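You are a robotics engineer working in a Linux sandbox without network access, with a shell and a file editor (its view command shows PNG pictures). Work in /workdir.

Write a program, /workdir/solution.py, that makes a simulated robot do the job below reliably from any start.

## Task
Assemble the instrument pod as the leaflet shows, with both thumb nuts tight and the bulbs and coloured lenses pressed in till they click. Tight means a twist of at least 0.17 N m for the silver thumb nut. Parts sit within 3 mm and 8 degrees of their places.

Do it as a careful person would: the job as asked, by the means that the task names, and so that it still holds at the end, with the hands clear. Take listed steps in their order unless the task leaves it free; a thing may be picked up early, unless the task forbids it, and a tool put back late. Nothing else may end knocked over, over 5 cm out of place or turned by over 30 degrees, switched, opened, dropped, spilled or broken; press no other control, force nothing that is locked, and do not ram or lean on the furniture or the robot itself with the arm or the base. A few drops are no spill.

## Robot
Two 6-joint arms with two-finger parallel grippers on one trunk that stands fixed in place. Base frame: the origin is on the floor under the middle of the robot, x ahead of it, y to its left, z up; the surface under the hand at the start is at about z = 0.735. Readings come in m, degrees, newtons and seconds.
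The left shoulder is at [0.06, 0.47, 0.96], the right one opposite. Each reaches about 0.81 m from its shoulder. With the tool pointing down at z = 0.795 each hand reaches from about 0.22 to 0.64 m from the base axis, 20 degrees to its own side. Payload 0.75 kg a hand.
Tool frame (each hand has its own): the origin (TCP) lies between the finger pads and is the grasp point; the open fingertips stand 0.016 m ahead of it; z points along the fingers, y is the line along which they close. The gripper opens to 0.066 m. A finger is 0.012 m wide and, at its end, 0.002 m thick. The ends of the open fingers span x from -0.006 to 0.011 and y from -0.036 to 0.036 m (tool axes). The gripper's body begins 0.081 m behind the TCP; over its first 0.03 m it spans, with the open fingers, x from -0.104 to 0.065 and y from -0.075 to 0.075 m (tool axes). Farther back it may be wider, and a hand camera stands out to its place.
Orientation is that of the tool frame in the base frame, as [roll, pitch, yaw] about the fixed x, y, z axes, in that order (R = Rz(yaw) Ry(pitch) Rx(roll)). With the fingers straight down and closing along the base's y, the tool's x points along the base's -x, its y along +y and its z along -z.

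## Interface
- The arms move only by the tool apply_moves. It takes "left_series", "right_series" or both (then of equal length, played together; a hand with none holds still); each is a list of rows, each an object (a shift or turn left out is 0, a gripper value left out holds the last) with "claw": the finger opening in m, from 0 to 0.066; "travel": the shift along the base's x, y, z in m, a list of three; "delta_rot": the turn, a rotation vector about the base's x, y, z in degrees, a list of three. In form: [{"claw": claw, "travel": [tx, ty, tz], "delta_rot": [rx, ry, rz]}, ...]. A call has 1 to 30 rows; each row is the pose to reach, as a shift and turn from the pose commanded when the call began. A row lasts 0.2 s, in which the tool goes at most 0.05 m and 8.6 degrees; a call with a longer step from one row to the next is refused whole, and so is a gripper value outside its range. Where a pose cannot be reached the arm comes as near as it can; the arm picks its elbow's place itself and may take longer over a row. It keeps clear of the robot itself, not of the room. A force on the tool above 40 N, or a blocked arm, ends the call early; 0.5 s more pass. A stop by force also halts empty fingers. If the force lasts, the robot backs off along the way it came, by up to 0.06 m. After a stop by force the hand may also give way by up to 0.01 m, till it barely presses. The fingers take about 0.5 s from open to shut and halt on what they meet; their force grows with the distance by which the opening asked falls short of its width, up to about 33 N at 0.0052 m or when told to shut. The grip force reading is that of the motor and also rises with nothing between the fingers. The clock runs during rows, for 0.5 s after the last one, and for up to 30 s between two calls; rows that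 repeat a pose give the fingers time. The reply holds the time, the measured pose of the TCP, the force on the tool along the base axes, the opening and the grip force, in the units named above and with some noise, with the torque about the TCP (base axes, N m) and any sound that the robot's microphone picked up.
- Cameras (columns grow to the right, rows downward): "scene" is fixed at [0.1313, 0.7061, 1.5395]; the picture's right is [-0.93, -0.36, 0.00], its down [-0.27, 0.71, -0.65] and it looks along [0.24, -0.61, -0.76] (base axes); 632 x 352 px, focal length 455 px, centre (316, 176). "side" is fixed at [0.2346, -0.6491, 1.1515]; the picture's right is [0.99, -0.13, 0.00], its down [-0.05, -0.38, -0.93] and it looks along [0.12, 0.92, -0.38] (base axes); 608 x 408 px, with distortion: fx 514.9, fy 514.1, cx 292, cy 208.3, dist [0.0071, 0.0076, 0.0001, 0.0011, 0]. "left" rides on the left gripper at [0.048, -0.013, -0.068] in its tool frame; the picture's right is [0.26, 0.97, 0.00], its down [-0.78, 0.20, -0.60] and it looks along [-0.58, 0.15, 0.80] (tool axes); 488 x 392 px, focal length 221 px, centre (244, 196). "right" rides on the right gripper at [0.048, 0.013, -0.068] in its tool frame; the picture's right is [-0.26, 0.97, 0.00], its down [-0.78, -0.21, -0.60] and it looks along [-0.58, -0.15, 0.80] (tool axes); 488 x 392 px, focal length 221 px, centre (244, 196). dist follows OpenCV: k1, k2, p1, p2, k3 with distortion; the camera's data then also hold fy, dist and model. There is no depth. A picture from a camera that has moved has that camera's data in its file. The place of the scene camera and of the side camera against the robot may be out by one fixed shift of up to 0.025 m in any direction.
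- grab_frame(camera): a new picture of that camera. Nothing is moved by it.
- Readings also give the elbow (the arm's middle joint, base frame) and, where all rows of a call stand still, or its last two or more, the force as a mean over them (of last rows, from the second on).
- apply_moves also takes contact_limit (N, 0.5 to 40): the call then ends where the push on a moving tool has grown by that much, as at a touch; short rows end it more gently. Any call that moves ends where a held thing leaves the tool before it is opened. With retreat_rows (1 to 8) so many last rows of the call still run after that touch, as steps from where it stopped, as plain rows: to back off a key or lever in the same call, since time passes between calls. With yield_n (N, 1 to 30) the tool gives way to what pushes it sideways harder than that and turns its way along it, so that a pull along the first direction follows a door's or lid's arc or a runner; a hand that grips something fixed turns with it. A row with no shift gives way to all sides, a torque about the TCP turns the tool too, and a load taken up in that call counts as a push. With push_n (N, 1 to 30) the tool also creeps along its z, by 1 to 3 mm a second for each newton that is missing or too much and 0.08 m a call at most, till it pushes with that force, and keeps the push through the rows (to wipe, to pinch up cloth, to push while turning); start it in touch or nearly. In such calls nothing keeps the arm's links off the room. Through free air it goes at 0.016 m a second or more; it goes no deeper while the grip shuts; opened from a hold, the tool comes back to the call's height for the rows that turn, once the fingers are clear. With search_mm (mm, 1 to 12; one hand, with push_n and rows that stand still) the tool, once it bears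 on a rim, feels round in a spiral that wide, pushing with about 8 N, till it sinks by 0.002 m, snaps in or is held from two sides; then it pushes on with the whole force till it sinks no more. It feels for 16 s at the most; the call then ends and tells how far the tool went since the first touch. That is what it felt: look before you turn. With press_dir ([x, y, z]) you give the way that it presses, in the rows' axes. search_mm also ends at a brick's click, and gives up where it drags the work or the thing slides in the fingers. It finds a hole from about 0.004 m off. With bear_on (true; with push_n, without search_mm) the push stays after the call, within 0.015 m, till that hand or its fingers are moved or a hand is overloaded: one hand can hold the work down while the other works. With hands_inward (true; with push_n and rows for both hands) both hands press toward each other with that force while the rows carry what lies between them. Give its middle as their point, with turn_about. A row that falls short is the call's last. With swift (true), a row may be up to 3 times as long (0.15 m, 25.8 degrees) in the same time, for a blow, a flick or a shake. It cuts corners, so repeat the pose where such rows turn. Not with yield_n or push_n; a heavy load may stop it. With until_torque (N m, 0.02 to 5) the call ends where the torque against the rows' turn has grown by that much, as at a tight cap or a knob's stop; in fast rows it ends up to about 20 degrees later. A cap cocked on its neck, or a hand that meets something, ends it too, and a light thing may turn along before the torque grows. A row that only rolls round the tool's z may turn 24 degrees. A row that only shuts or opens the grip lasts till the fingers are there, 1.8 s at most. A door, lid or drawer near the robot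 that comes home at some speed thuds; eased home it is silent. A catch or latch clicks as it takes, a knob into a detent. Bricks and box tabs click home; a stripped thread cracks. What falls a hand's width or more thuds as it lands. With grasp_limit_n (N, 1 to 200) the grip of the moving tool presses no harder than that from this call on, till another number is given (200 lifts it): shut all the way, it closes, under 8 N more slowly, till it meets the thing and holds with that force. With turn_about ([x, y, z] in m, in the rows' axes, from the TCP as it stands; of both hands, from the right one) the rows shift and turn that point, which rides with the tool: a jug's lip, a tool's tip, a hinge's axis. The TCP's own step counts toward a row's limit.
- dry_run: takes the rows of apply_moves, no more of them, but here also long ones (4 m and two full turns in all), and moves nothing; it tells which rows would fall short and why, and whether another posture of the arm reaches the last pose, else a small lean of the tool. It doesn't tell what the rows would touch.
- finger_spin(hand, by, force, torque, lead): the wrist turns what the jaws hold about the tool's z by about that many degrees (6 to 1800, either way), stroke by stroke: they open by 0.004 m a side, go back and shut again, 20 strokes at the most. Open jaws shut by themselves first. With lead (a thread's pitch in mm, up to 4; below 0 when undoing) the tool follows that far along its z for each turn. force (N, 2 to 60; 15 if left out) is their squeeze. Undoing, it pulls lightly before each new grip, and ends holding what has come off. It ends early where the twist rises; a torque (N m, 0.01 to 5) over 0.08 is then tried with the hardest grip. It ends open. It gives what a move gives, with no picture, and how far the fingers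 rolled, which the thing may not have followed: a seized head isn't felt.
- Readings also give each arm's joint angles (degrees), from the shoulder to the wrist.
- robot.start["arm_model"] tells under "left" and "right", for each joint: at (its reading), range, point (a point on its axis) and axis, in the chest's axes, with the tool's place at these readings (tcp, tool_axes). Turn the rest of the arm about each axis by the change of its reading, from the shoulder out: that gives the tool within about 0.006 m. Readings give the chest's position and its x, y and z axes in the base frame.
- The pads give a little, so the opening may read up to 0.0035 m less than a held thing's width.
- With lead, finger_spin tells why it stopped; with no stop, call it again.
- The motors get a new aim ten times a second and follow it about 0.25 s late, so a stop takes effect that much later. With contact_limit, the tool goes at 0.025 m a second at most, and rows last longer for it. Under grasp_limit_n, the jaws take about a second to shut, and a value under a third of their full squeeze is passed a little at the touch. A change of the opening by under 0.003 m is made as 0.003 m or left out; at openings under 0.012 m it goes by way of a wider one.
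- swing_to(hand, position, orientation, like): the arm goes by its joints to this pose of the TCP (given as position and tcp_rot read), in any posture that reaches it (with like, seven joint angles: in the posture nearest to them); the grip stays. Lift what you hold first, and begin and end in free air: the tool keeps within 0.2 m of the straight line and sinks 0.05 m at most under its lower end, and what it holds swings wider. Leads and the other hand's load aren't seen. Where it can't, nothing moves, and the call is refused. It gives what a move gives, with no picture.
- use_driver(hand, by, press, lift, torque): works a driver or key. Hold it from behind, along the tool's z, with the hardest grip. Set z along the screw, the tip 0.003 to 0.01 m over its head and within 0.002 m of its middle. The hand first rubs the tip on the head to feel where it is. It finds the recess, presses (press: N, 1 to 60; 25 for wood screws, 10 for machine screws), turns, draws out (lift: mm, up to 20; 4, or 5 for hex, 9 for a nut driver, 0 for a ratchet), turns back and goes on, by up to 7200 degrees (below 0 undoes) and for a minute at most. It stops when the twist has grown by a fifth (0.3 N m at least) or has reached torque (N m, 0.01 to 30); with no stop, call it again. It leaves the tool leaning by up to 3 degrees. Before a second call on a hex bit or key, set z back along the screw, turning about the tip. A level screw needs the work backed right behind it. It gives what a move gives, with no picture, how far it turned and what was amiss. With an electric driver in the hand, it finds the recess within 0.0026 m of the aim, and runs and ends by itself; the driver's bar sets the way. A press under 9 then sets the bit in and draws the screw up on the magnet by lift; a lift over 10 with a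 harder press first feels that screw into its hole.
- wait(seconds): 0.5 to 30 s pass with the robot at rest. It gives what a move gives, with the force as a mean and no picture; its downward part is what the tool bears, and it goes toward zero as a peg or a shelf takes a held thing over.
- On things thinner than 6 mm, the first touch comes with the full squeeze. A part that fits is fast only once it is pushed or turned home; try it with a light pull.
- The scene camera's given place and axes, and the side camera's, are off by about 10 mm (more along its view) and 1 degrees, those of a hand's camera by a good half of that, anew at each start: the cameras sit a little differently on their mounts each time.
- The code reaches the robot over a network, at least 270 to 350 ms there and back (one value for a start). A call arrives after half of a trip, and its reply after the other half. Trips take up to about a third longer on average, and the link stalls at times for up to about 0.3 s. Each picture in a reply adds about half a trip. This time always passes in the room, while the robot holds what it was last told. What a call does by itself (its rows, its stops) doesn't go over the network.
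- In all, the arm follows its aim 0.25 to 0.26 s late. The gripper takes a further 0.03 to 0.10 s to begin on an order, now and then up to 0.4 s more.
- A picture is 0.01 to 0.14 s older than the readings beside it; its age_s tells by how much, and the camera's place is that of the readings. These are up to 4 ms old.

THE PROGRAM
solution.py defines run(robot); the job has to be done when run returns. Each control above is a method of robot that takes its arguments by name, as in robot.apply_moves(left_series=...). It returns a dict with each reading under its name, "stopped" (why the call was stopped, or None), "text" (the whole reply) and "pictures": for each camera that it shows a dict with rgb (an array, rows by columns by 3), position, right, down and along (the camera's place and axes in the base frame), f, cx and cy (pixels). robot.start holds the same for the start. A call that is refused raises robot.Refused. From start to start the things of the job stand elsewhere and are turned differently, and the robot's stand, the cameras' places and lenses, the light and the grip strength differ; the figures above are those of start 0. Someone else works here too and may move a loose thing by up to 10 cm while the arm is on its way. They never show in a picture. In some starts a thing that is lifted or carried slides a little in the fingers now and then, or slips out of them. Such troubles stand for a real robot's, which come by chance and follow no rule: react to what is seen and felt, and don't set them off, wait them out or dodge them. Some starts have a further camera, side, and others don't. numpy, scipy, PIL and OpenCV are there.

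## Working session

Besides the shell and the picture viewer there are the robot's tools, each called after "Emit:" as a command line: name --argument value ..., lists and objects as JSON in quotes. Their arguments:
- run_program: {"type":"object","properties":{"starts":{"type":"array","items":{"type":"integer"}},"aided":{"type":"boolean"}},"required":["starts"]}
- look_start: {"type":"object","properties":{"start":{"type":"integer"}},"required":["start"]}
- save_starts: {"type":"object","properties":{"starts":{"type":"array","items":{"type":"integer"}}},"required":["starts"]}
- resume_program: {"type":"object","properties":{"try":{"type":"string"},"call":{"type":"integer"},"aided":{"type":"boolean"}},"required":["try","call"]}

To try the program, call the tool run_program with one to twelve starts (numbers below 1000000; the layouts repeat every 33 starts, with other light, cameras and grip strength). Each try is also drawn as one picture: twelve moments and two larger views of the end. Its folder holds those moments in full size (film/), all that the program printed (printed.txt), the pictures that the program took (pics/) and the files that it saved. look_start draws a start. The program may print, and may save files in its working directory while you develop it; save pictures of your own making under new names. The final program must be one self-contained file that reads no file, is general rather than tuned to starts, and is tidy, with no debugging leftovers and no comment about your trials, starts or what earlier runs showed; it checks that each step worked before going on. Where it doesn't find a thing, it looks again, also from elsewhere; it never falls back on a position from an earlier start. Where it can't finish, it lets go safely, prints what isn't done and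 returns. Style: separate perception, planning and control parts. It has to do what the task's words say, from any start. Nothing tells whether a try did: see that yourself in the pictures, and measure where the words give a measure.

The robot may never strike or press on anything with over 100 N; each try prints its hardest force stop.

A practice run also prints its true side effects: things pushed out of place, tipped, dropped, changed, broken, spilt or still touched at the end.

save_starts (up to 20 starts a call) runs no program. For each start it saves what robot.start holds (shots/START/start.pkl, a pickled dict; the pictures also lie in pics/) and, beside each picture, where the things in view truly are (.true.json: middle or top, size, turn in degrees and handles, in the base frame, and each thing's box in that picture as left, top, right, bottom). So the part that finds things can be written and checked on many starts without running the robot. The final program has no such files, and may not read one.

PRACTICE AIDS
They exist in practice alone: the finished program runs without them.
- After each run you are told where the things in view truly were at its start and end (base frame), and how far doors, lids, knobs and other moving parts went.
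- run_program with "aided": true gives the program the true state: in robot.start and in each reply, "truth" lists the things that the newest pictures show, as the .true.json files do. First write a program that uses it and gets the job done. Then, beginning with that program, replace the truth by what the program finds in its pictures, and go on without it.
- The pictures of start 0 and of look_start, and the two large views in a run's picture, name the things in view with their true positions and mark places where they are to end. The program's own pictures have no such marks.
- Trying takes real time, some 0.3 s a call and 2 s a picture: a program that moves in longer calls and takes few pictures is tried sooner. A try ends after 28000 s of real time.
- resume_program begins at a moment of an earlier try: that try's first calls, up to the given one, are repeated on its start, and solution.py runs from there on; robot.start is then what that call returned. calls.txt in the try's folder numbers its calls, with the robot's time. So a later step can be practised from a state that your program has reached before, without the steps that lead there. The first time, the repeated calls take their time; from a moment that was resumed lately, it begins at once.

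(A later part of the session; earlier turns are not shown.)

```bash
cd /workdir; cat src/d_calibration.py; cat dv.py
```

```text
# ======================================================================================
# Perception: top views, fitting a shape to pictures, and calibration of the arms
# ======================================================================================

@dataclass
class Grid:
    """A top view of the world: rows run along x and columns along y."""
    x: tuple
    y: tuple
    step: float

    def points(self, z):
        x, y = np.meshgrid(np.arange(*self.x, self.step), np.arange(*self.y, self.step), indexing="ij")
        return np.stack([x, y, np.full_like(x, z)], -1)

    def place(self, row, column):
        return np.array([self.x[0] + row * self.step, self.y[0] + column * self.step])


def top_view(view, grid, z):
    """The picture laid on the plane at height z, and how sharply it shows each cell (0 if not at all)."""
    points = grid.points(z)
    ray = view.eye - points
    distance = np.linalg.norm(ray, axis=-1)
    sharpness = view.sees(points) * np.maximum(ray[..., 2] / distance - 0.4, 0) / distance ** 2
    return view.colours(np.clip(view.project(points), -1, 2000)), sharpness


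def mosaic(views, grid, z, feature):
    """A feature of the colours, averaged over the pictures on the plane at height z."""
    total = weight = 0
    for view in views:
        rgb, sharpness = top_view(view, grid, z)
        total, weight = total + feature(rgb) * sharpness[..., None], weight + sharpness
    return (total / (weight[..., None] + 1e-6)).astype(np.float32)


def box_distance(points, x, y, half_x, half_y, corner=0):
    """Signed distance (mm) of points (m) from a level rectangle with round corners (mm)."""
    d = abs(points[..., :2] / MM - (x, y)) - (half_x - corner, half_y - corner)
    return np.linalg.norm(np.maximum(d, 0), axis=-1) + np.minimum(d.max(-1), 0) - corner


def floor_height(points):
    return np.where(box_distance(points, *BOARD) < 0, 0, TABLE_Z)


def best_placement(image, grid, pattern, radius, yaws):
    """The level pose at which a pattern (a function of points in its own frame) matches a top view best."""
    n = int(radius / grid.step)
    span = (-n * grid.step, (n + 0.5) * grid.step)
    local = Grid(span, span, grid.step).points(0)
    padded = cv2.copyMakeBorder(image, n, n, n, n, cv2.BORDER_CONSTANT)
    best = (-np.inf, None)
    for yaw in yaws:
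        template = pattern(carry(turn(2, -yaw), local)).astype(np.float32)
        score = cv2.matchTemplate(padded, template, cv2.TM_CCORR) / abs(template).sum()
        cell = np.unravel_index(score.argmax(), score.shape)
        if score[cell] > best[0]:
            best = (score[cell], level([*grid.place(*cell), 0], yaw))
    return best


def ramp(value, low, high):
    return np.clip((value - low) / (high - low), 0, 1)


def warmth(rgb):
    return (rgb[..., 0] - rgb[..., 2]) / (rgb[..., 0] + rgb[..., 2] + 20)


def find_board(views):
    """Rough pose of the wooden board, with the dark pod on it, on the blue table; None if it isn't there."""
    wood = np.median(np.concatenate([v.rgb[~v.hidden & (warmth(v.rgb) > 0.1)] for v in views]) @ LIGHT)

    def feature(rgb):
        dark = ramp(rgb @ LIGHT / wood, 0.6, 0.45)
        return np.stack([(2 * ramp(warmth(rgb), 0, -0.1) - 1) * (1 - dark), dark], -1)

    def pattern(p):
        d = box_distance(p, *BOARD)
        bare = (d < 0) & (box_distance(p, 58, 0, 105, 115) > 0)
        return np.stack([(d > 0) * (d < 40) - 1.0 * bare, 1.5 * (box_distance(p, *POD_OUTLINE) < 0) - bare], -1)

    grid = Grid((-0.3, 0.4), (-0.6, 0.6), 0.004)
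    score, pose = best_placement(mosaic(views, grid, 0, feature), grid, pattern, 0.38, np.arange(-16, 17, 2) * DEG)
    return pose if score > 0.15 else None


def wood_colour(views):
    grid = Grid((-0.11, 0.15), (-0.29, 0.29), 0.006)
    bare = box_distance(grid.points(0), 58, 0, 115, 125) > 0
    tops = [top_view(view, grid, 0) for view in views]
    return np.median(np.concatenate([rgb[(seen > 0) & bare & (warmth(rgb) > 0.1)] for rgb, seen in tops]), 0)


def spread(metres, radians):
    """Information matrix of a pose that is known to within these lengths and angles."""
    return np.diag(np.r_[np.broadcast_to(metres, 3), np.broadcast_to(radians, 3)] ** -2.0)


def fit_shape(views, edges_for, pose, prior, reaches, middle=(0, 0, 0)):
    """Moves a shape until its edges lie on those in the pictures; edges_for(view, pose, reach) gives them.

    The cameras' poses are each a little off, so the matches are counted for each picture by itself.
    """
    start = pose
    for reach in reaches:
        found = [match_edges(v, edges_for(v, pose, reach), reach) for v in views]
        centre = carry(pose, middle)
        step, information = robust_step(
            np.vstack([m.rows(centre) for m in found]), np.concatenate([m.offset for m in found]),
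            np.concatenate([m.weight for m in found]), reach / 4, prior, untwist(start @ inv(pose), centre))
        pose = twist(step, centre) @ pose
    if len(views) == 1:
        return Fit(pose, information, found[0].good(), found[0].expected)
    singles = [fit_shape([v], edges_for, pose, spread(0.7 * MM, 0.1 * DEG), (3, 2, 2), middle) for v in views]
    return Fit(pose, information, sum(f.good for f in singles), sum(f.expected for f in singles))


@dataclass
class Fit:
    pose: np.ndarray
    information: np.ndarray
    good: int
    expected: int

    @property
    def share(self):
        return self.good / max(self.expected, 1)


def from_above(view, edges):
    """Leaves out what is seen at a grazing angle, where edges crowd and hide each other."""
    return edges.only(unit(view.eye - edges.points)[:, 2] > 0.42)


def rigid(edges):
    return lambda view, pose, reach: from_above(view, edges.moved(pose))


def fit_camera(view, pod, doubt, reaches):
    """The camera's pose from the edges of the board and of the pod, whose own pose is corrected and returned too."""
    start, view = view.pose, View(**vars(view))
    hold = np.zeros((9, 9))
    hold[:6, :6] = spread(20 * MM, 4 * DEG)
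    for reach in reaches:
        fixed, loose = (match_edges(view, from_above(view, e), reach) for e in (BOARD_EDGES, POD_EDGES.moved(pod)))
        A = np.block([[-fixed.rows(view.eye), np.zeros((len(fixed.index), 3))],
                      [-loose.rows(view.eye), loose.rows(pod[:3, 3])[:, [0, 1, 5]]]])
        hold[6:, 6:] = np.diag((np.array([1, 1, 0.5 * DEG / MM]) * (doubt if reach > 3 else 10 * MM)) ** -2.0)
        step, information = robust_step(A, np.r_[fixed.offset, loose.offset], np.r_[fixed.weight, loose.weight],
                                        reach / 4, hold, np.r_[gap(view.pose, start), 0, 0, 0])
        view.pose = twist(step[:6], view.eye) @ view.pose
        pod = twist(np.r_[step[6:8], 0, 0, 0, step[8]], pod[:3, 3]) @ pod
    slide = information[:6, 6:]
    own = information[:6, :6] - slide @ np.linalg.solve(information[6:, 6:] + hold[6:, 6:], slide.T)
    return Fit(view.pose, own, fixed.good() + loose.good(), fixed.expected + loose.expected), pod


def find_stand(view, base):
    """How far ahead in an arm's frame the robot's stand ends, by the first clear edge in a picture from above it."""
    grid = Grid((STAND_FRONT - 0.02, STAND_FRONT + 0.021), (-0.3, 0.3), 2 * MM)
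    points = carry(base, grid.points(STAND_TOP))
    change = np.linalg.norm(np.diff(view.colours(view.project(points)), axis=0), axis=-1)
    strength = (np.minimum(change, 25) * view.sees(points)[1:]).sum(1)
    strength -= strength.min()
    return grid.place(np.argmax(strength > 0.6 * strength.max()) + 1, 0)[0]


USUAL_BASE = shift([-0.39, -0.03, -0.745])
STAND_FRONT, STAND_TOP = 0.178, 0.833


class Calibration:
    """Where one hand and its camera truly are, given the joint readings.

    The unknowns are the camera's seat on the hand (6), offsets of the joints after the first (5), the give
    of four joints under the arm's weight, and the turn (1) and shift (3) of the arm's base.
    """
    UNCERTAINTY = np.r_[[7 * MM] * 3, np.array([1, 1, 1, 1, 1, 3, 3, 3, 1.5, 1.5, 1.5, 1.5, 4]) * DEG, [25 * MM] * 3]
    SCATTER = np.linalg.inv(spread(0.3 * MM, 0.06 * DEG))

    def __init__(self, hand, mount, rough_base):
        self.hand, self.nominal_mount, self.rough_base = hand, mount, rough_base
        self.x = np.zeros(len(self.UNCERTAINTY))
        self.sightings = []
        self.stand_front = STAND_FRONT

    def offsets(self, q, x):
        give = weight_levers(self.hand, q)[..., 1:] * x[11:15]
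        return np.r_[0, x[6:11]] + give @ np.eye(4, 6, 1)

    def base(self, x=None):
        x = self.x if x is None else x
        return level(x[16:], x[15]) @ self.rough_base

    def tool(self, q, x=None):
        x = self.x if x is None else x
        return self.base(x) @ forward(self.hand, q + self.offsets(q, x))

    def mount(self, x=None):
        return twist((self.x if x is None else x)[:6], self.nominal_mount[:3, 3]) @ self.nominal_mount

    def joints(self, T, bend):
        """The joint readings at which the tool truly has the pose T."""
        q = inverse(self.hand, inv(self.base()) @ T, bend)
        return q - self.offsets(q - np.r_[0, self.x[6:11]], self.x)

    def wrist_bend(self, q):
        return q[..., 4] + self.x[9]

    def shoulder(self):
        return carry(self.base(), shoulder(self.hand))

    def past_stand(self, eyes, points):
        """By how much the lines of sight down to some points clear the edge of the robot's stand."""
        eyes, points = carry(inv(self.base()), eyes), carry(inv(self.base()), points)
        share = np.clip((eyes[..., 2] - STAND_TOP) / np.maximum(eyes[..., 2] - points[..., 2], 1e-6), 0, None)
        return eyes[..., 0] + share * (points - eyes)[..., 0] - self.stand_front

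    def add(self, q, fit):
        """Takes in a fitted camera pose: in the world at the joint readings q, or on the hand if q is None."""
        information = fit.information @ np.linalg.inv(np.eye(6) + self.SCATTER @ fit.information)
        values, vectors = np.linalg.eigh((information + information.T) / 2)
        self.sightings.append((q, fit.pose, np.sqrt(np.maximum(values, 0))[:, None] * vectors.T))
        for _ in range(3):
            errors = self.errors(self.x)
            weight = 1 / np.sqrt(1 + (errors ** 2).sum(1, keepdims=True) / max(25, np.median((errors ** 2).sum(1))))
            steps = np.diag(self.UNCERTAINTY * 1e-4)
            J = np.stack([((self.errors(self.x + s) - errors) * weight).ravel() * 1e4 for s in steps], 1)
            self.x = self.x - self.UNCERTAINTY * np.linalg.solve(
                J.T @ J + np.eye(len(self.x)), J.T @ (errors * weight).ravel() + self.x / self.UNCERTAINTY)

    def errors(self, x):
        in_world = np.array([q is not None for q, _, _ in self.sightings])
        tools = np.tile(np.eye(4), (len(in_world), 1, 1))
        if in_world.any():
            tools[in_world] = self.tool(np.array([q for q, _, _ in self.sightings if q is not None]), x)
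        cameras, seen = tools @ self.mount(x), np.array([pose for _, pose, _ in self.sightings])
        turns = Rotation.from_matrix((cameras @ inv(seen))[:, :3, :3]).as_rotvec()
        gaps = np.hstack([cameras[:, :3, 3] - seen[:, :3, 3], turns])
        return np.einsum("nij,nj->ni", np.array([w for _, _, w in self.sightings]), gaps)


def fit_mount(view, opening):
    """The camera's pose on the hand, from a view (posed in the tool frame) of the open fingertips."""
    edges = finger_edges(opening)
    guesses = itertools.product((0, -7 * MM, 7 * MM), (0, -7 * MM, 7 * MM), (0, -9 * MM, 9 * MM))
    fits = []
    for guess in guesses:
        fits.append(fit_shape([view], lambda _, pose, __: edges.moved(pose), shift(guess), spread(10 * MM, DEG),
                              (20, 14, 10, 7, 5, 3, 2, 2)))
        if fits[-1].share > 0.9:
            break
    fit = max(fits, key=lambda f: f.share)
    pose = inv(fit.pose) @ view.pose
    lever = np.eye(6)
    lever[:3, 3:] = np.cross(np.eye(3), pose[:3, 3])
    return Fit(pose, lever.T @ fit.information @ lever, fit.good, fit.expected)
from core import *
import pickle,glob
from PIL import Image
np.set_printoptions(precision=2,suppress=True,linewidth=190)
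U6=np.repeat([MM,DEG],3)
class Lazy(dict):
    def __missing__(e,k):
        if k!='v': raise KeyError(k)
        rgb=cv2.imdecode(e['rgb'],1).astype(np.float32)/.8 if e['rgb'].ndim<3 else e['rgb'].astype(np.float32)
        h=e['hidden'];h=np.unpackbits(h).reshape(rgb.shape[:2])>0 if h is not None and h.ndim==1 else h
        e['v']=View(rgb,221.3,np.array([243.5,195.5]),e['pose'],h);return e['v']
def load(run):
    D=pickle.load(open(f'/workdir/runs/{run}/V.pkl','rb'));D['V']=[Lazy(e,run=run) for e in D['V']];return D
def crop(v,p,r,size=240,marks=(),text=''):
    "crop of radius r (m) round the point p"
    u=v.project(p);k=size/2/(r*v.focal/np.linalg.norm(v.eye-p));M=np.array([[k,0,size/2-k*u[0]],[0,k,size/2-k*u[1]]])
    o=cv2.warpAffine(np.clip(v.rgb,0,255).astype(np.uint8),M,(size,size),flags=cv2.INTER_CUBIC)
    for pts,col in marks:
        for w in v.project(pts).reshape(-1,2): cv2.circle(o,tuple(np.round(np.clip(M@np.r_[w,1],-999,9999)).astype(int)),1 if k>3.5 else 0,col,-1)
    if text: cv2.putText(o,text,(3,14),0,.45,(255,255,0))
    return o
def sheet(tiles,cols,out='/workdir/v/a.png'):
    tiles=list(tiles);tiles+=[tiles[0]*0]*(-len(tiles)%cols)
    Image.fromarray(np.vstack([np.hstack(tiles[i:i+cols]) for i in range(0,len(tiles),cols)])).save(out)
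def overlay(v,P,sc=1,col=(255,0,255)):
    o=cv2.resize(np.clip(v.rgb,0,255).astype(np.uint8),None,fx=sc,fy=sc,interpolation=cv2.INTER_CUBIC if sc>1 else cv2.INTER_AREA)
    for u in v.project(P[View.sees(View(v.rgb,v.focal,v.centre,v.pose),P)]): 
        u=np.round((u+.5)*sc-.5).astype(int);o[u[1],u[0]]=col;o[u[1],min(u[0]+1,o.shape[1]-1)]=col
    return o
```

```bash
cd /workdir; cat src/e_parts.py
```

```text
# ======================================================================================
# Perception: the loose parts. A part's frame has its origin at the end that goes in first and its
# z along its axis; a gauge's x points to its key.
# ======================================================================================

WOOD = np.array([170.0, 138, 98])


def excess(rgb, channel):
    """How far one colour channel stands above the two others."""
    return (rgb[..., channel] - np.delete(rgb, channel, -1).max(-1)) / (rgb[..., channel] + 20)


def neutral(rgb):
    return ramp(abs(warmth(rgb) - 0.045), 0.16, 0.09) * ramp(excess(rgb, 1), 0.15, 0.05)


TINTS = {
    "red": lambda rgb: ramp(excess(rgb, 0), 0.33, 0.48),
    "green": lambda rgb: ramp(excess(rgb, 1), 0.12, 0.28),
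    "blue": lambda rgb: ramp(excess(rgb, 2), 0.22, 0.33),
    "brass": lambda rgb: ramp((rgb[..., 1] - rgb[..., 2]) / (rgb[..., 1] + 20), 0.32, 0.45),
    "teal": lambda rgb: ramp((rgb[..., 1] - rgb[..., 0]) / (rgb[..., 1] + 20), 0.27, 0.4) * ramp(excess(rgb, 2), 0.14, 0.07),
    "grey": lambda rgb: neutral(rgb) * ramp(rgb @ LIGHT, 30, 70),
    "pale": lambda rgb: neutral(rgb) * ramp(rgb.min(-1), 95, 135),
    "black": lambda rgb: ramp(rgb.max(-1), 105, 80) * ramp(abs(warmth(rgb)), 0.2, 0.12),
}


@dataclass
class Solid:
    """A convex piece of a part."""
    corners: np.ndarray
    tint: str = None
    planes: np.ndarray = None

    def __post_init__(self):
        if self.planes is None:
            self.planes = faces(self.corners)

    def moved(self, T):
        return Solid(carry(T, self.corners), self.tint, self.planes @ inv(T))

    def hides(self, points, eye):
        """Whether the solid lies between each point and the eye."""
        height = points @ self.planes[:, :3].T + self.planes[:, 3] + 0.05 * MM
        rate = (eye - points) @ self.planes[:, :3].T
        t = -height / np.where(abs(rate) < 1e-9, 1e-9, rate)
        return np.where(rate < 0, t, 0).max(1) < np.where(rate >= 0, t, 1).min(1)

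    def skin(self, step):
        """Points spread over the surface."""
        points = []
        for a, b, c in self.corners[ConvexHull(self.corners).simplices]:
            n = int(max(np.linalg.norm(b - a), np.linalg.norm(c - a), np.linalg.norm(c - b)) / step * 1.5) + 1
            u, v = np.triu_indices(n + 1)
            points.append(a + np.outer(u / n, b - a) + np.outer((v - u) / n, c - a))
        points = np.vstack(points)
        return points[np.unique(np.round(points / step), axis=0, return_index=True)[1]]


def slab(tint, *layers):
    """A solid from outlines (mm), each given with its height."""
    return Solid(np.vstack([np.c_[outline[0], np.full(len(outline[0]), z)] for z, outline in layers]) * MM, tint)


def lathe(tint, *profile):
    """A round solid from its profile of (height, radius) in mm."""
    return slab(tint, *((z, circle(0, 0, r * 1.003, 32)) for z, r in profile))


def finger_solids(opening):
    return [Solid(corners) for corners in finger_corners(opening)]


def unscreened(view, edges, screens):
    for screen in screens:
        edges = edges.only(~screen.hides(edges.points, view.eye))
    return edges


def outline_edges(view, solid, others, alike, reach):
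    """A solid's outline as the camera sees it past the others, and not against those that look alike.

    Its contrast is taken from the picture.
    """
    ring = cv2.convexHull(view.project(solid.corners).astype(np.float32), returnPoints=False)[:, 0]
    corners = solid.corners[np.r_[ring, ring[0]]]
    run = np.r_[0, np.linalg.norm(np.diff(view.project(corners), axis=0), axis=1).cumsum()]
    at = np.linspace(0, run[-1], int(np.clip(run[-1] / 2, 12, 70)), endpoint=False) + 1e-3
    k = np.clip(np.searchsorted(run, at) - 1, 0, len(ring) - 1)
    along = corners[k + 1] - corners[k]
    points = corners[k] + along * ((at - run[k]) / np.maximum(run[k + 1] - run[k], 1e-6))[:, None]
    normals = unit(np.cross(along, view.eye - points))
    depth = ((points - solid.corners.mean(0)) * normals).sum(1, keepdims=True)
    normals *= np.sign(depth)
    aside = (reach + 1) * view.local(points)[:, 2:] / view.focal
    within, beyond = points - normals * np.minimum(aside, abs(depth)), points + normals * aside
    inner, outer = view.colours(view.project(np.array([within, beyond])))
    hue = unit(inner + outer)
    mix = unit(inner - outer - 0.6 * hue * ((inner - outer) * hue).sum(1, keepdims=True))
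    clear = np.ones(len(at), bool)
    for other in alike:
        clear &= ~other.hides(2 * (points + 0.5 * MM * normals) - view.eye, view.eye)
    return unscreened(view, Edges(points, unit(along), normals, mix, np.zeros(len(at))).only(clear), others)


@dataclass(eq=False)
class Kind:
    """What a part looks like: its solids, the tint by which it is spotted, and the marks on its top and bottom."""
    name: str
    tint: str
    solids: list
    marks: Edges = None
    under_marks: Edges = None
    needle: tuple = None
    outlined: bool = True
    banded: bool = False

    def __post_init__(self):
        self.corners = np.vstack([s.corners for s in self.solids])
        self.skin = np.vstack([s.skin(3.5 * MM) for s in self.solids])
        self.hull = np.vstack([self.corners[::2], self.skin[::1 + len(self.skin) // 60]])
        self.height = self.corners[:, 2].max()
        self.radius = max(s.corners[:, 1].max() for s in self.solids)
        self.middle = self.height / 2 * Z
        self.keyed = self.needle is not None or not self.outlined
        self.lying = shift(self.radius * Z) @ turn(1, np.pi / 2) @ shift(-self.middle)

    @cached_property
    def probes(self):
        """A few points just under the surface of each solid."""
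        step = max(self.radius, self.height / 2) / 3
        return [(s.tint, s.skin(step) - 0.6 * MM * unit(s.skin(step) - s.corners.mean(0))) for s in self.solids]

    def edges(self, view, pose, reach, screens=()):
        solids, parts = [s.moved(pose) for s in self.solids] if self.outlined else [], []
        for solid in solids:
            others = [s for s in solids if s is not solid]
            parts.append(outline_edges(view, solid, [*others, *screens], [] if self.banded else others, reach))
        for marks, up in ((self.marks, pose[:3, 2]), (self.under_marks, -pose[:3, 2])):
            if marks:
                marks = marks.moved(pose)
                rays = unit(view.eye - marks.points)
                plain = (rays @ up > 0.3) & ((marks.facing <= 0) | ((rays * marks.normals).sum(1) > 0.3))
                parts.append(unscreened(view, marks.only(plain), screens))
        return joined(parts)

    def fit(self, views, pose, prior, reaches=(4, 3, 2, 2), screens=()):
        return fit_shape(views, lambda view, T, reach: self.edges(view, T, reach, screens), pose, prior, reaches,
                         self.middle)


def lens_kind(tint):
    return Kind(tint + " lens", tint, [lathe(tint, (0, 3.2), (1.5, 4.25), (7, 4.25)),
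                                       lathe(tint, (7, 6.3), (14.5, 6.05), (16.7, 5.2), (17.8, 3.3))])


def gauge_kind(name, body, angle, length):
    needle = joined([line_edges((3, 0.6 * side, DIAL), (length, 0.6 * side, DIAL), side * Y, RED, length)
                     for side in (1, -1)])
    solids = [lathe("grey", (0, body), (28.8, body)), lathe("grey", (28.8, body + 2), (31.1, body + 2)),
              lathe("pale", (31.1, body - 2.9), (34.8, body - 2.9)),
              Solid(box_corners((body - 1, body + 4.3), (-3, 3), (5.5, 13.5)), "black")]
    hub = flat_edges(circle(0, 0, 1.9, 10), DIAL + 0.5, -LIGHT)
    return Kind(name, "pale", solids, needle.moved(turn(2, angle)) + hub, needle=(angle, length))


DIAL = 33.8
BULB = Kind("bulb", "pale", [lathe("brass", (0, 2.3), (2, 3.7), (7.5, 3.75)), lathe("grey", (7.5, 6), (15.6, 6)),
                             lathe("pale", (16.4, 5), (23.5, 5), (26.7, 2.8))], banded=True)
LENSES = {tint: lens_kind(tint) for tint in COLLARS}
NUT = Kind("thumb nut", "pale", [lathe("grey", (0, 8.7), (2.2, 8.7)), lathe("grey", (2.2, 12), (11.9, 12))],
           flat_edges(circle(0, 0, 12, 30), 11.9, LIGHT, 1) + flat_edges(circle(0, 0, 3.1, 20), 11.9, -LIGHT),
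           flat_edges(circle(0, 0, 3.1, 20), 0, -LIGHT))
GAUGES = (gauge_kind("speedometer", 26.9, 125 * DEG, 19), gauge_kind("fuel gauge", 17.8, 60 * DEG, 11))
FASCIA = Kind("fascia", "teal", [slab("teal", *((z, rounded_box(*POD_OUTLINE, 8)) for z in (0, FASCIA_TOP))),
                                 slab("black", *((z, rounded_box(*BAR, 4, 20)) for z in (FASCIA_TOP, BAR_TOP)))],
              FASCIA_EDGES, outlined=False)


@dataclass(eq=False)
class Part:
    """A part, its pose, whether it rests level, and its pose in the pod's frame once it has been fitted."""
    kind: Kind
    pose: np.ndarray
    steady: bool = True
    seat: np.ndarray = None

    @property
    def middle(self):
        return carry(self.pose, self.kind.middle)

    @property
    def solids(self):
        return [s.moved(self.pose) for s in self.kind.solids]


# ======================================================================================
# Perception: finding the parts
# ======================================================================================

WORK_AREA = Grid((-0.21, 0.245), (-0.43, 0.43), 0.002)


def masked(view, solids):
    return View(view.rgb, view.focal, view.centre, view.pose, view.hidden | silhouette(view, [s.corners for s in solids], 1))


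def spots(views, kind, count):
    """The likeliest places of a kind of part: where its tint stands out from what is around."""
    large = kind.radius > 0.015
    image = mosaic(views, WORK_AREA, 0.028 if large else 0.003, lambda rgb: TINTS[kind.tint](rgb)[..., None])[..., 0]
    width = (0.55 * kind.radius if large else 0.005) / WORK_AREA.step
    score = cv2.GaussianBlur(image, (0, 0), width) - cv2.GaussianBlur(image, (0, 0), 2.5 * width)
    found = []
    while len(found) < count and score.max() > 0.05:
        row, column = np.unravel_index(score.argmax(), score.shape)
        cv2.circle(score, (int(column), int(row)), int(3.5 * width), 0, -1)
        found.append(np.r_[WORK_AREA.place(row, column), 0])
    return found


def best_views(views, point, count):
    """The views that show a place most sharply and in full."""
    ring = point + np.c_[circle(0, 0, 0.015, 8)[0], np.zeros(8)]
    rays = np.array([v.eye - point for v in views])
    merit = [v.sees(ring).mean() ** 3 for v in views] * np.maximum(unit(rays)[:, 2] - 0.4, 0) / (rays ** 2).sum(1)
    return [views[k] for k in np.argsort(-merit)[:count] if merit[k] > 0.1 * merit.max()]


def attitudes(kind):
    """The turns in which a part may lie, their tilts, and whether each is one in which it rests on a level top."""
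    if kind.keyed:
        resting, leaning = (0, 90), (9, 17, 25)
    elif kind is NUT:
        resting, leaning = (0, 90, 180), (25, 50, 68, 112, 130, 155)
    else:
        resting, leaning = (0, 90, 180), (65, 115)
    tilts, yaws = np.array([(tilt, yaw) for tilt in resting + leaning
                            for yaw in (range(0, 360, 15 if tilt == 90 else 30) if tilt % 180 else [0])]).T
    return turn(2, yaws * DEG) @ turn(1, tilts * DEG), tilts, np.isin(tilts, resting)


def tint_share(views, kind, poses):
    """For each pose, how much of the part falls on the right tints in the pictures."""
    totals, counts = np.zeros((2, len(kind.probes), len(poses)))
    for total, count, (tint, probes) in zip(totals, counts, kind.probes):
        points = placed(poses, probes)
        for view in views:
            seen = view.sees(points)
            total += (TINTS[tint](view.colours(view.project(points))) * seen).sum(1)
            count += 0.7 * seen.sum(1) + 0.3 * len(probes)
    return totals.sum(0) / counts.sum(0) * (1 if kind.keyed else ramp((totals / counts).min(0), -0.2, 0.3))


def isolation(views, kind, pose):
    """How little of the part's tint there is right around it in the pictures."""
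    shares = []
    for view in views:
        inner, outer = (silhouette(view, [carry(pose, kind.corners)], grow) for grow in (2, 6))
        around = view.rgb[outer & ~inner & ~view.hidden]
        shares.append(TINTS[kind.tint](around).mean() if len(around) else 0)
    return ramp(np.mean(shares), 0.75, 0.1)


def needle_turn(views, kind, pose):
    """How far a gauge is turned about its axis from the given pose, by its red needle."""
    angle, length = kind.needle
    turns = np.arange(-180, 180, 2) * DEG
    rays = turn(2, angle + turns)[:, None, :3, 0] * np.linspace(3, length, 12)[:, None] + DIAL * Z
    points = carry(pose, rays * MM)
    redness = sum((v.colours(v.project(points)) @ RED) * v.sees(points) for v in views)
    return turns[gaussian_filter1d(np.sort(redness)[:, :8].mean(1), 1, mode="wrap").argmax()]


def settled(kind, poses, floor):
    """The poses raised or lowered until the part just touches the floor."""
    points = placed(poses, kind.hull)
    return shift((floor(points) - points[..., 2]).max(1, keepdims=True) * Z) @ poses


def over_step(kind, poses, floor):
    """Whether the floor under a part has a step on which it could lean."""
    return np.ptp(floor(placed(poses, kind.hull)), axis=-1) > 2 * MM


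def resting_prior(steady):
    return spread([4 * MM, 4 * MM, (0.1 if steady else 4) * MM], np.array([0.5, 0.5, 15]) * DEG if steady else 15 * DEG)


@dataclass
class Sighting:
    pose: np.ndarray
    steady: bool
    score: float


def refine(views, kind, pose, steady):
    """Fits a resting part's edges from a pose that is nearly right, and scores the result from 0 to 1."""
    if kind is FASCIA:
        fit = kind.fit(views, pose, resting_prior(steady), (10, 7, 5, 3, 2, 2))
        return Sighting(fit.pose, steady, fit.share - 0.05 * (not steady))
    fit = kind.fit(views, pose, resting_prior(steady), (6, 4, 3, 2, 2))
    if kind.needle:
        fit = kind.fit(views, fit.pose @ turn(2, needle_turn(views, kind, fit.pose)), resting_prior(steady))
    score = np.sqrt(fit.share * tint_share(views, kind, fit.pose[None])[0]) * isolation(views, kind, fit.pose)
    return Sighting(fit.pose, steady, score - (0 if steady else 0.04 if kind.keyed or kind is NUT else 0.12))


def recognise(views, kind, spot, floor, tries=4):
    """The pose near a spot in which a part best explains the pictures. It leans only where the floor has a step."""
    turns, tilts, steady = attitudes(kind)
    poses = shift(spot) @ turns @ shift(-kind.middle)
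    for step in (max(4 * MM, kind.radius / 4), 1.5 * MM):
        moves = shift([(x, y, 0) for x in np.arange(-2, 3) * step for y in np.arange(-2, 3) * step])
        tried = settled(kind, (moves[None] @ poses[:, None]).reshape(-1, 4, 4), floor)
        shares = tint_share(views, kind, tried).reshape(len(poses), -1)
        poses = tried.reshape(len(poses), -1, 4, 4)[np.arange(len(poses)), shares.argmax(1)]
    possible = (shares.max(1) > 0.3) & (steady | over_step(kind, poses, floor))
    promise, found = shares.max(1) - 0.04 * ~steady + (kind is NUT) * (tilts % 180 == 0), []
    while len(found) < tries and possible.any():
        k = np.where(possible, promise, -np.inf).argmax()
        found.append(refine(views, kind, poses[k], steady[k]))
        alike = turns[:, :3, 2] @ turns[k, :3, 2] > np.cos((7 if kind.keyed else 35) * DEG)
        possible &= ~alike | (steady != steady[k])
        promise -= (0.1 if kind.keyed else 0.02) * (tilts == tilts[k])
    return max(found, key=lambda s: s.score, default=Sighting(poses[0], True, 0))


def find_fascia(views):
    def pattern(p):
        d = box_distance(p, *POD_OUTLINE)
        holes = [np.hypot(p[..., 0], p[..., 1] - y * MM) < r * MM for y, r in FASCIA_HOLES]
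        plate = (d < 0) & ~np.any([*holes, box_distance(p, *BAR) < 0], 0)
        return np.where(plate, 1.0, -1.0 * (d < 12))

    grid = Grid(WORK_AREA.x, WORK_AREA.y, 0.003)
    image = mosaic(views, grid, FASCIA_TOP * MM, lambda rgb: 2 * TINTS["teal"](rgb)[..., None] - 1)[..., 0]
    _, pose = best_placement(image, grid, pattern, 0.135, np.arange(0, 360, 4) * DEG)
    views = best_views(views, pose[:3, 3], 4) or views
    return max((refine(views, FASCIA, pose @ turn(2, yaw), steady) for yaw in (0, np.pi) for steady in (True, False)),
               key=lambda s: s.score)


def find_again(views, part, floor):
    """The best sighting of a part about where it was believed to be."""
    kind, rest = part.kind, settled(part.kind, part.pose[None], floor)
    found = [find_fascia(views) if kind is FASCIA else recognise(views, kind, part.middle, floor, 6)]
    if part.steady:
        found.append(refine(views, kind, rest[0], True))
    if over_step(kind, rest, floor)[0]:
        found.append(refine(views, kind, part.pose, False))
    return max(found, key=lambda s: s.score)


def rough_pod(views, covered, yaw=0):
    """The pod's pose to within a few millimetres and near a yaw, by its dark back or by the fascia that covers it."""
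    if covered:
        tint, height = "teal", COVER * MM
    else:
        tint, height = "black", 0.01
    grid = Grid((-0.16, 0.18), (-0.26, 0.26), 0.003)
    image = mosaic(views, grid, height, lambda rgb: 2 * TINTS[tint](rgb)[..., None] - 1)[..., 0]

    def pattern(p):
        d = box_distance(p, *POD_OUTLINE)
        return np.where(d < 0, 1.0, -1.5 * (d < 15))

    return best_placement(image, grid, pattern, 0.135, yaw + np.arange(-90, 90, 3) * DEG)[1]


def find_parts(views, kind, count, floor):
    """Up to count parts of a kind, the surest first."""
    if kind is FASCIA:
        found = [find_fascia(views)]
    else:
        close = [(spot, best_views(views, spot, 3)) for spot in spots(views, kind, count + 5)]
        found = [recognise(near, kind, spot, floor, 4 if kind is NUT else 2) for spot, near in close if near]
    parts = []
    for sighting in sorted(found, key=lambda s: -s.score):
        part = Part(kind, sighting.pose, sighting.steady)
        if sighting.score > 0.45 and all(np.linalg.norm(part.middle - p.middle) > 1.6 * kind.radius for p in parts):
            parts.append(part)
    return parts[:count]


class Scene:
    """What is known of the pod and the parts."""
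    POD_BOX = slab("black", *((z, rounded_box(*POD_OUTLINE, 8)) for z in (0, POD_RIM)))

    def __init__(self):
        self.pod = self.pod_as_seen = np.eye(4)
        self.parts = []

    def fitted(self, *kinds):
        return [p for p in self.parts if p.seat is not None and (not kinds or p.kind in kinds)]

    def loose(self, *kinds):
        return [p for p in self.parts if p.seat is None and (not kinds or p.kind in kinds)]

    def floor_for(self, part=None):
        """A function that gives the height at which a part would come to rest over some points."""
        tops = [(shift(np.array([x, y, 0]) * MM), (0, 0, *RACK_HALF), 10) for x, y, _ in RACKS]
        tops.append((self.pod, POD_OUTLINE, POD_FLOOR))
        for other in (p for p in self.parts if p is not part):
            if other.kind is FASCIA:
                tops += [(other.pose, POD_OUTLINE, FASCIA_TOP), (other.pose, BAR, BAR_TOP)]
            elif other.kind in GAUGES and other.seat is not None:
                tops.append((other.pose, (0, 0, *[other.kind.radius / MM] * 3), other.kind.height / MM))

        def floor(points):
            height = floor_height(points)
            for pose, outline, top in tops:
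                over = box_distance(carry(inv(pose), points), *outline) < -1
                height = np.where(over, np.maximum(height, pose[2, 3] + top * MM), height)
            return height

        return floor

    def pod_edges(self, view, pose, _=None):
        """The edges of the pod, or of the fascia on it, that the fitted parts don't hide from a camera."""
        covers = self.fitted(FASCIA)
        edges = FASCIA_EDGES.moved(covers[0].seat) if covers else POD_EDGES
        screens = [s.moved(pose @ p.seat) for p in self.fitted(*((NUT, *LENSES.values()) if covers else ()))
                   for s in p.kind.solids]
        return unscreened(view, from_above(view, edges.moved(pose)), screens)

    def dials_in_place(self, view):
        """Checks the pod's place by the gauges' dials, all that shows of it through the holes of a held fascia."""
        if not self.fitted(*GAUGES):
            return True
        dials = joined([(p.kind.marks + flat_edges(circle(0, 0, p.kind.radius / MM - 5.2, 40), DIAL + 0.7, LIGHT))
                        .moved(p.seat) for p in self.fitted(*GAUGES)])
        fit = fit_shape([view], rigid(dials), self.pod, spread([5 * MM, 5 * MM, 0.3 * MM], 0.2 * DEG), (9, 6, 4, 3, 2))
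        return fit.expected < 20 or (fit.share > 0.45 and np.linalg.norm(gap(self.pod, fit.pose)[:2]) < 6 * MM)

    def shows_pod(self, view):
        """How many of the pod's edge samples the view takes in."""
        return view.sees(self.pod_edges(view, self.pod).points).sum()

    def guess_pod(self, views):
        return rough_pod(views, self.fitted(FASCIA), yaw_of(self.pod))

    def see_pod(self, views, guess=None):
        """Updates the pod's pose if the pictures show it. As seen, it carries the errors of the arm that saw it."""
        prior = spread([5 * MM, 5 * MM, MM], [0.3 * DEG, 0.3 * DEG, 3 * DEG])
        fit = fit_shape(views, self.pod_edges, self.pod if guess is None else guess, prior, (12, 8, 6, 4, 3, 2, 2))
        if fit.share < 0.55 or fit.good < 30:
            return False
        self.pod, self.pod_as_seen = level([*fit.pose[:2, 3], 0], yaw_of(fit.pose)), fit.pose
        for part in self.fitted():
            part.pose = self.pod @ part.seat
        return True

    def take_stock(self, views, wanted, inside_pod=False):
        """Finds loose parts until there are as many of each kind as wanted, if the pictures show them."""
        known = [s for p in self.parts if not (inside_pod and p.kind is FASCIA) for s in p.solids]
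        views = [masked(v, known + ([] if inside_pod else [self.POD_BOX.moved(self.pod)])) for v in views]
        for kind, count in wanted.items():
            missing = count - sum(p.kind is kind for p in self.parts)
            found = find_parts(views, kind, missing, self.floor_for()) if missing else []
            self.parts += found
            views = [masked(v, [s for p in found for s in p.solids]) for v in views] if found else views


def see_held(view, mount, held, grasped, opening):
    """Fits a held part's pose in the tool frame. It may have slid between the fingers, or more rarely turned.

    One picture tells little of a small part's distance, which therefore stays near that at which it was grasped.
    """
    view, fingers = View(view.rgb, view.focal, view.centre, mount), finger_solids(opening)
    kind, spin = held.kind, np.r_[0, 0, 0, held.pose[:3, 2]] * 2 * DEG

    def fit(slide, metres, degrees, reaches):
        scatter = np.diag(np.r_[np.multiply(metres, MM), np.multiply(degrees, DEG)] ** 2) + np.outer(spin, spin)
        return kind.fit([view], shift(slide * MM) @ held.pose, np.linalg.inv(scatter), reaches, fingers)

    best = fit(0 * Z, (1.5, 0.5, 1), (0.3, 0.3, 0.3), (4, 3, 2, 2))
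    if best.share < 0.8:
        far = (9, 7, 5, 4, 3, 2, 2)
        others = [(fit(slide, (4, 1, 4), (0.3, 0.3, 0.3), far), 0.08) for slide in (0 * Z, 4 * Z, 3 * X, -3 * X)]
        others.append((fit(0 * Z, (4, 1, 4), (3, 8, 3), far), 0.2))
        best = max((best, 0), *others, key=lambda option: option[0].share - option[1]
                   - 15 * np.linalg.norm(carry(option[0].pose, kind.middle) - held.middle))[0]
    middle = carry(best.pose, kind.middle)
    ray = unit(middle - view.eye)
    doubt = 1 / (1 + (kind.radius / 0.012) ** 2)
    best.pose = shift(doubt * ((carry(grasped, kind.middle) - middle) @ ray) * ray) @ best.pose
    return best


def hidden_by_hand(view, opening, held):
    """Mask of what the fingers and the held part hide from a camera that is posed in the tool frame."""
    mask = silhouette(view, [solid.corners for solid in held.solids] if held else [], 4)
    if held and held.kind is FASCIA:
        holes = [np.c_[circle(0, y, r - 2.5, 24)[0], np.full(24, FASCIA_TOP)] * MM for y, r in FASCIA_HOLES]
        mask &= ~silhouette(view, [carry(held.pose, hole) for hole in holes])
    return mask | silhouette(view, finger_corners(opening), 4)


def stands_at(view, kind, pose):
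    """Whether a bulb or a lens shows its tint where the pose puts its head. Highlights may cover half of it."""
    ring = circle(0, 0, 3.5, 12)[0] * MM
    points = carry(pose, np.vstack([np.c_[ring, np.full(12, kind.height - drop * MM)] for drop in (2.5, 7)]))[None]
    return (TINTS[kind.tint](view.colours(view.project(points))) * view.sees(points)).mean() > 0.45
```

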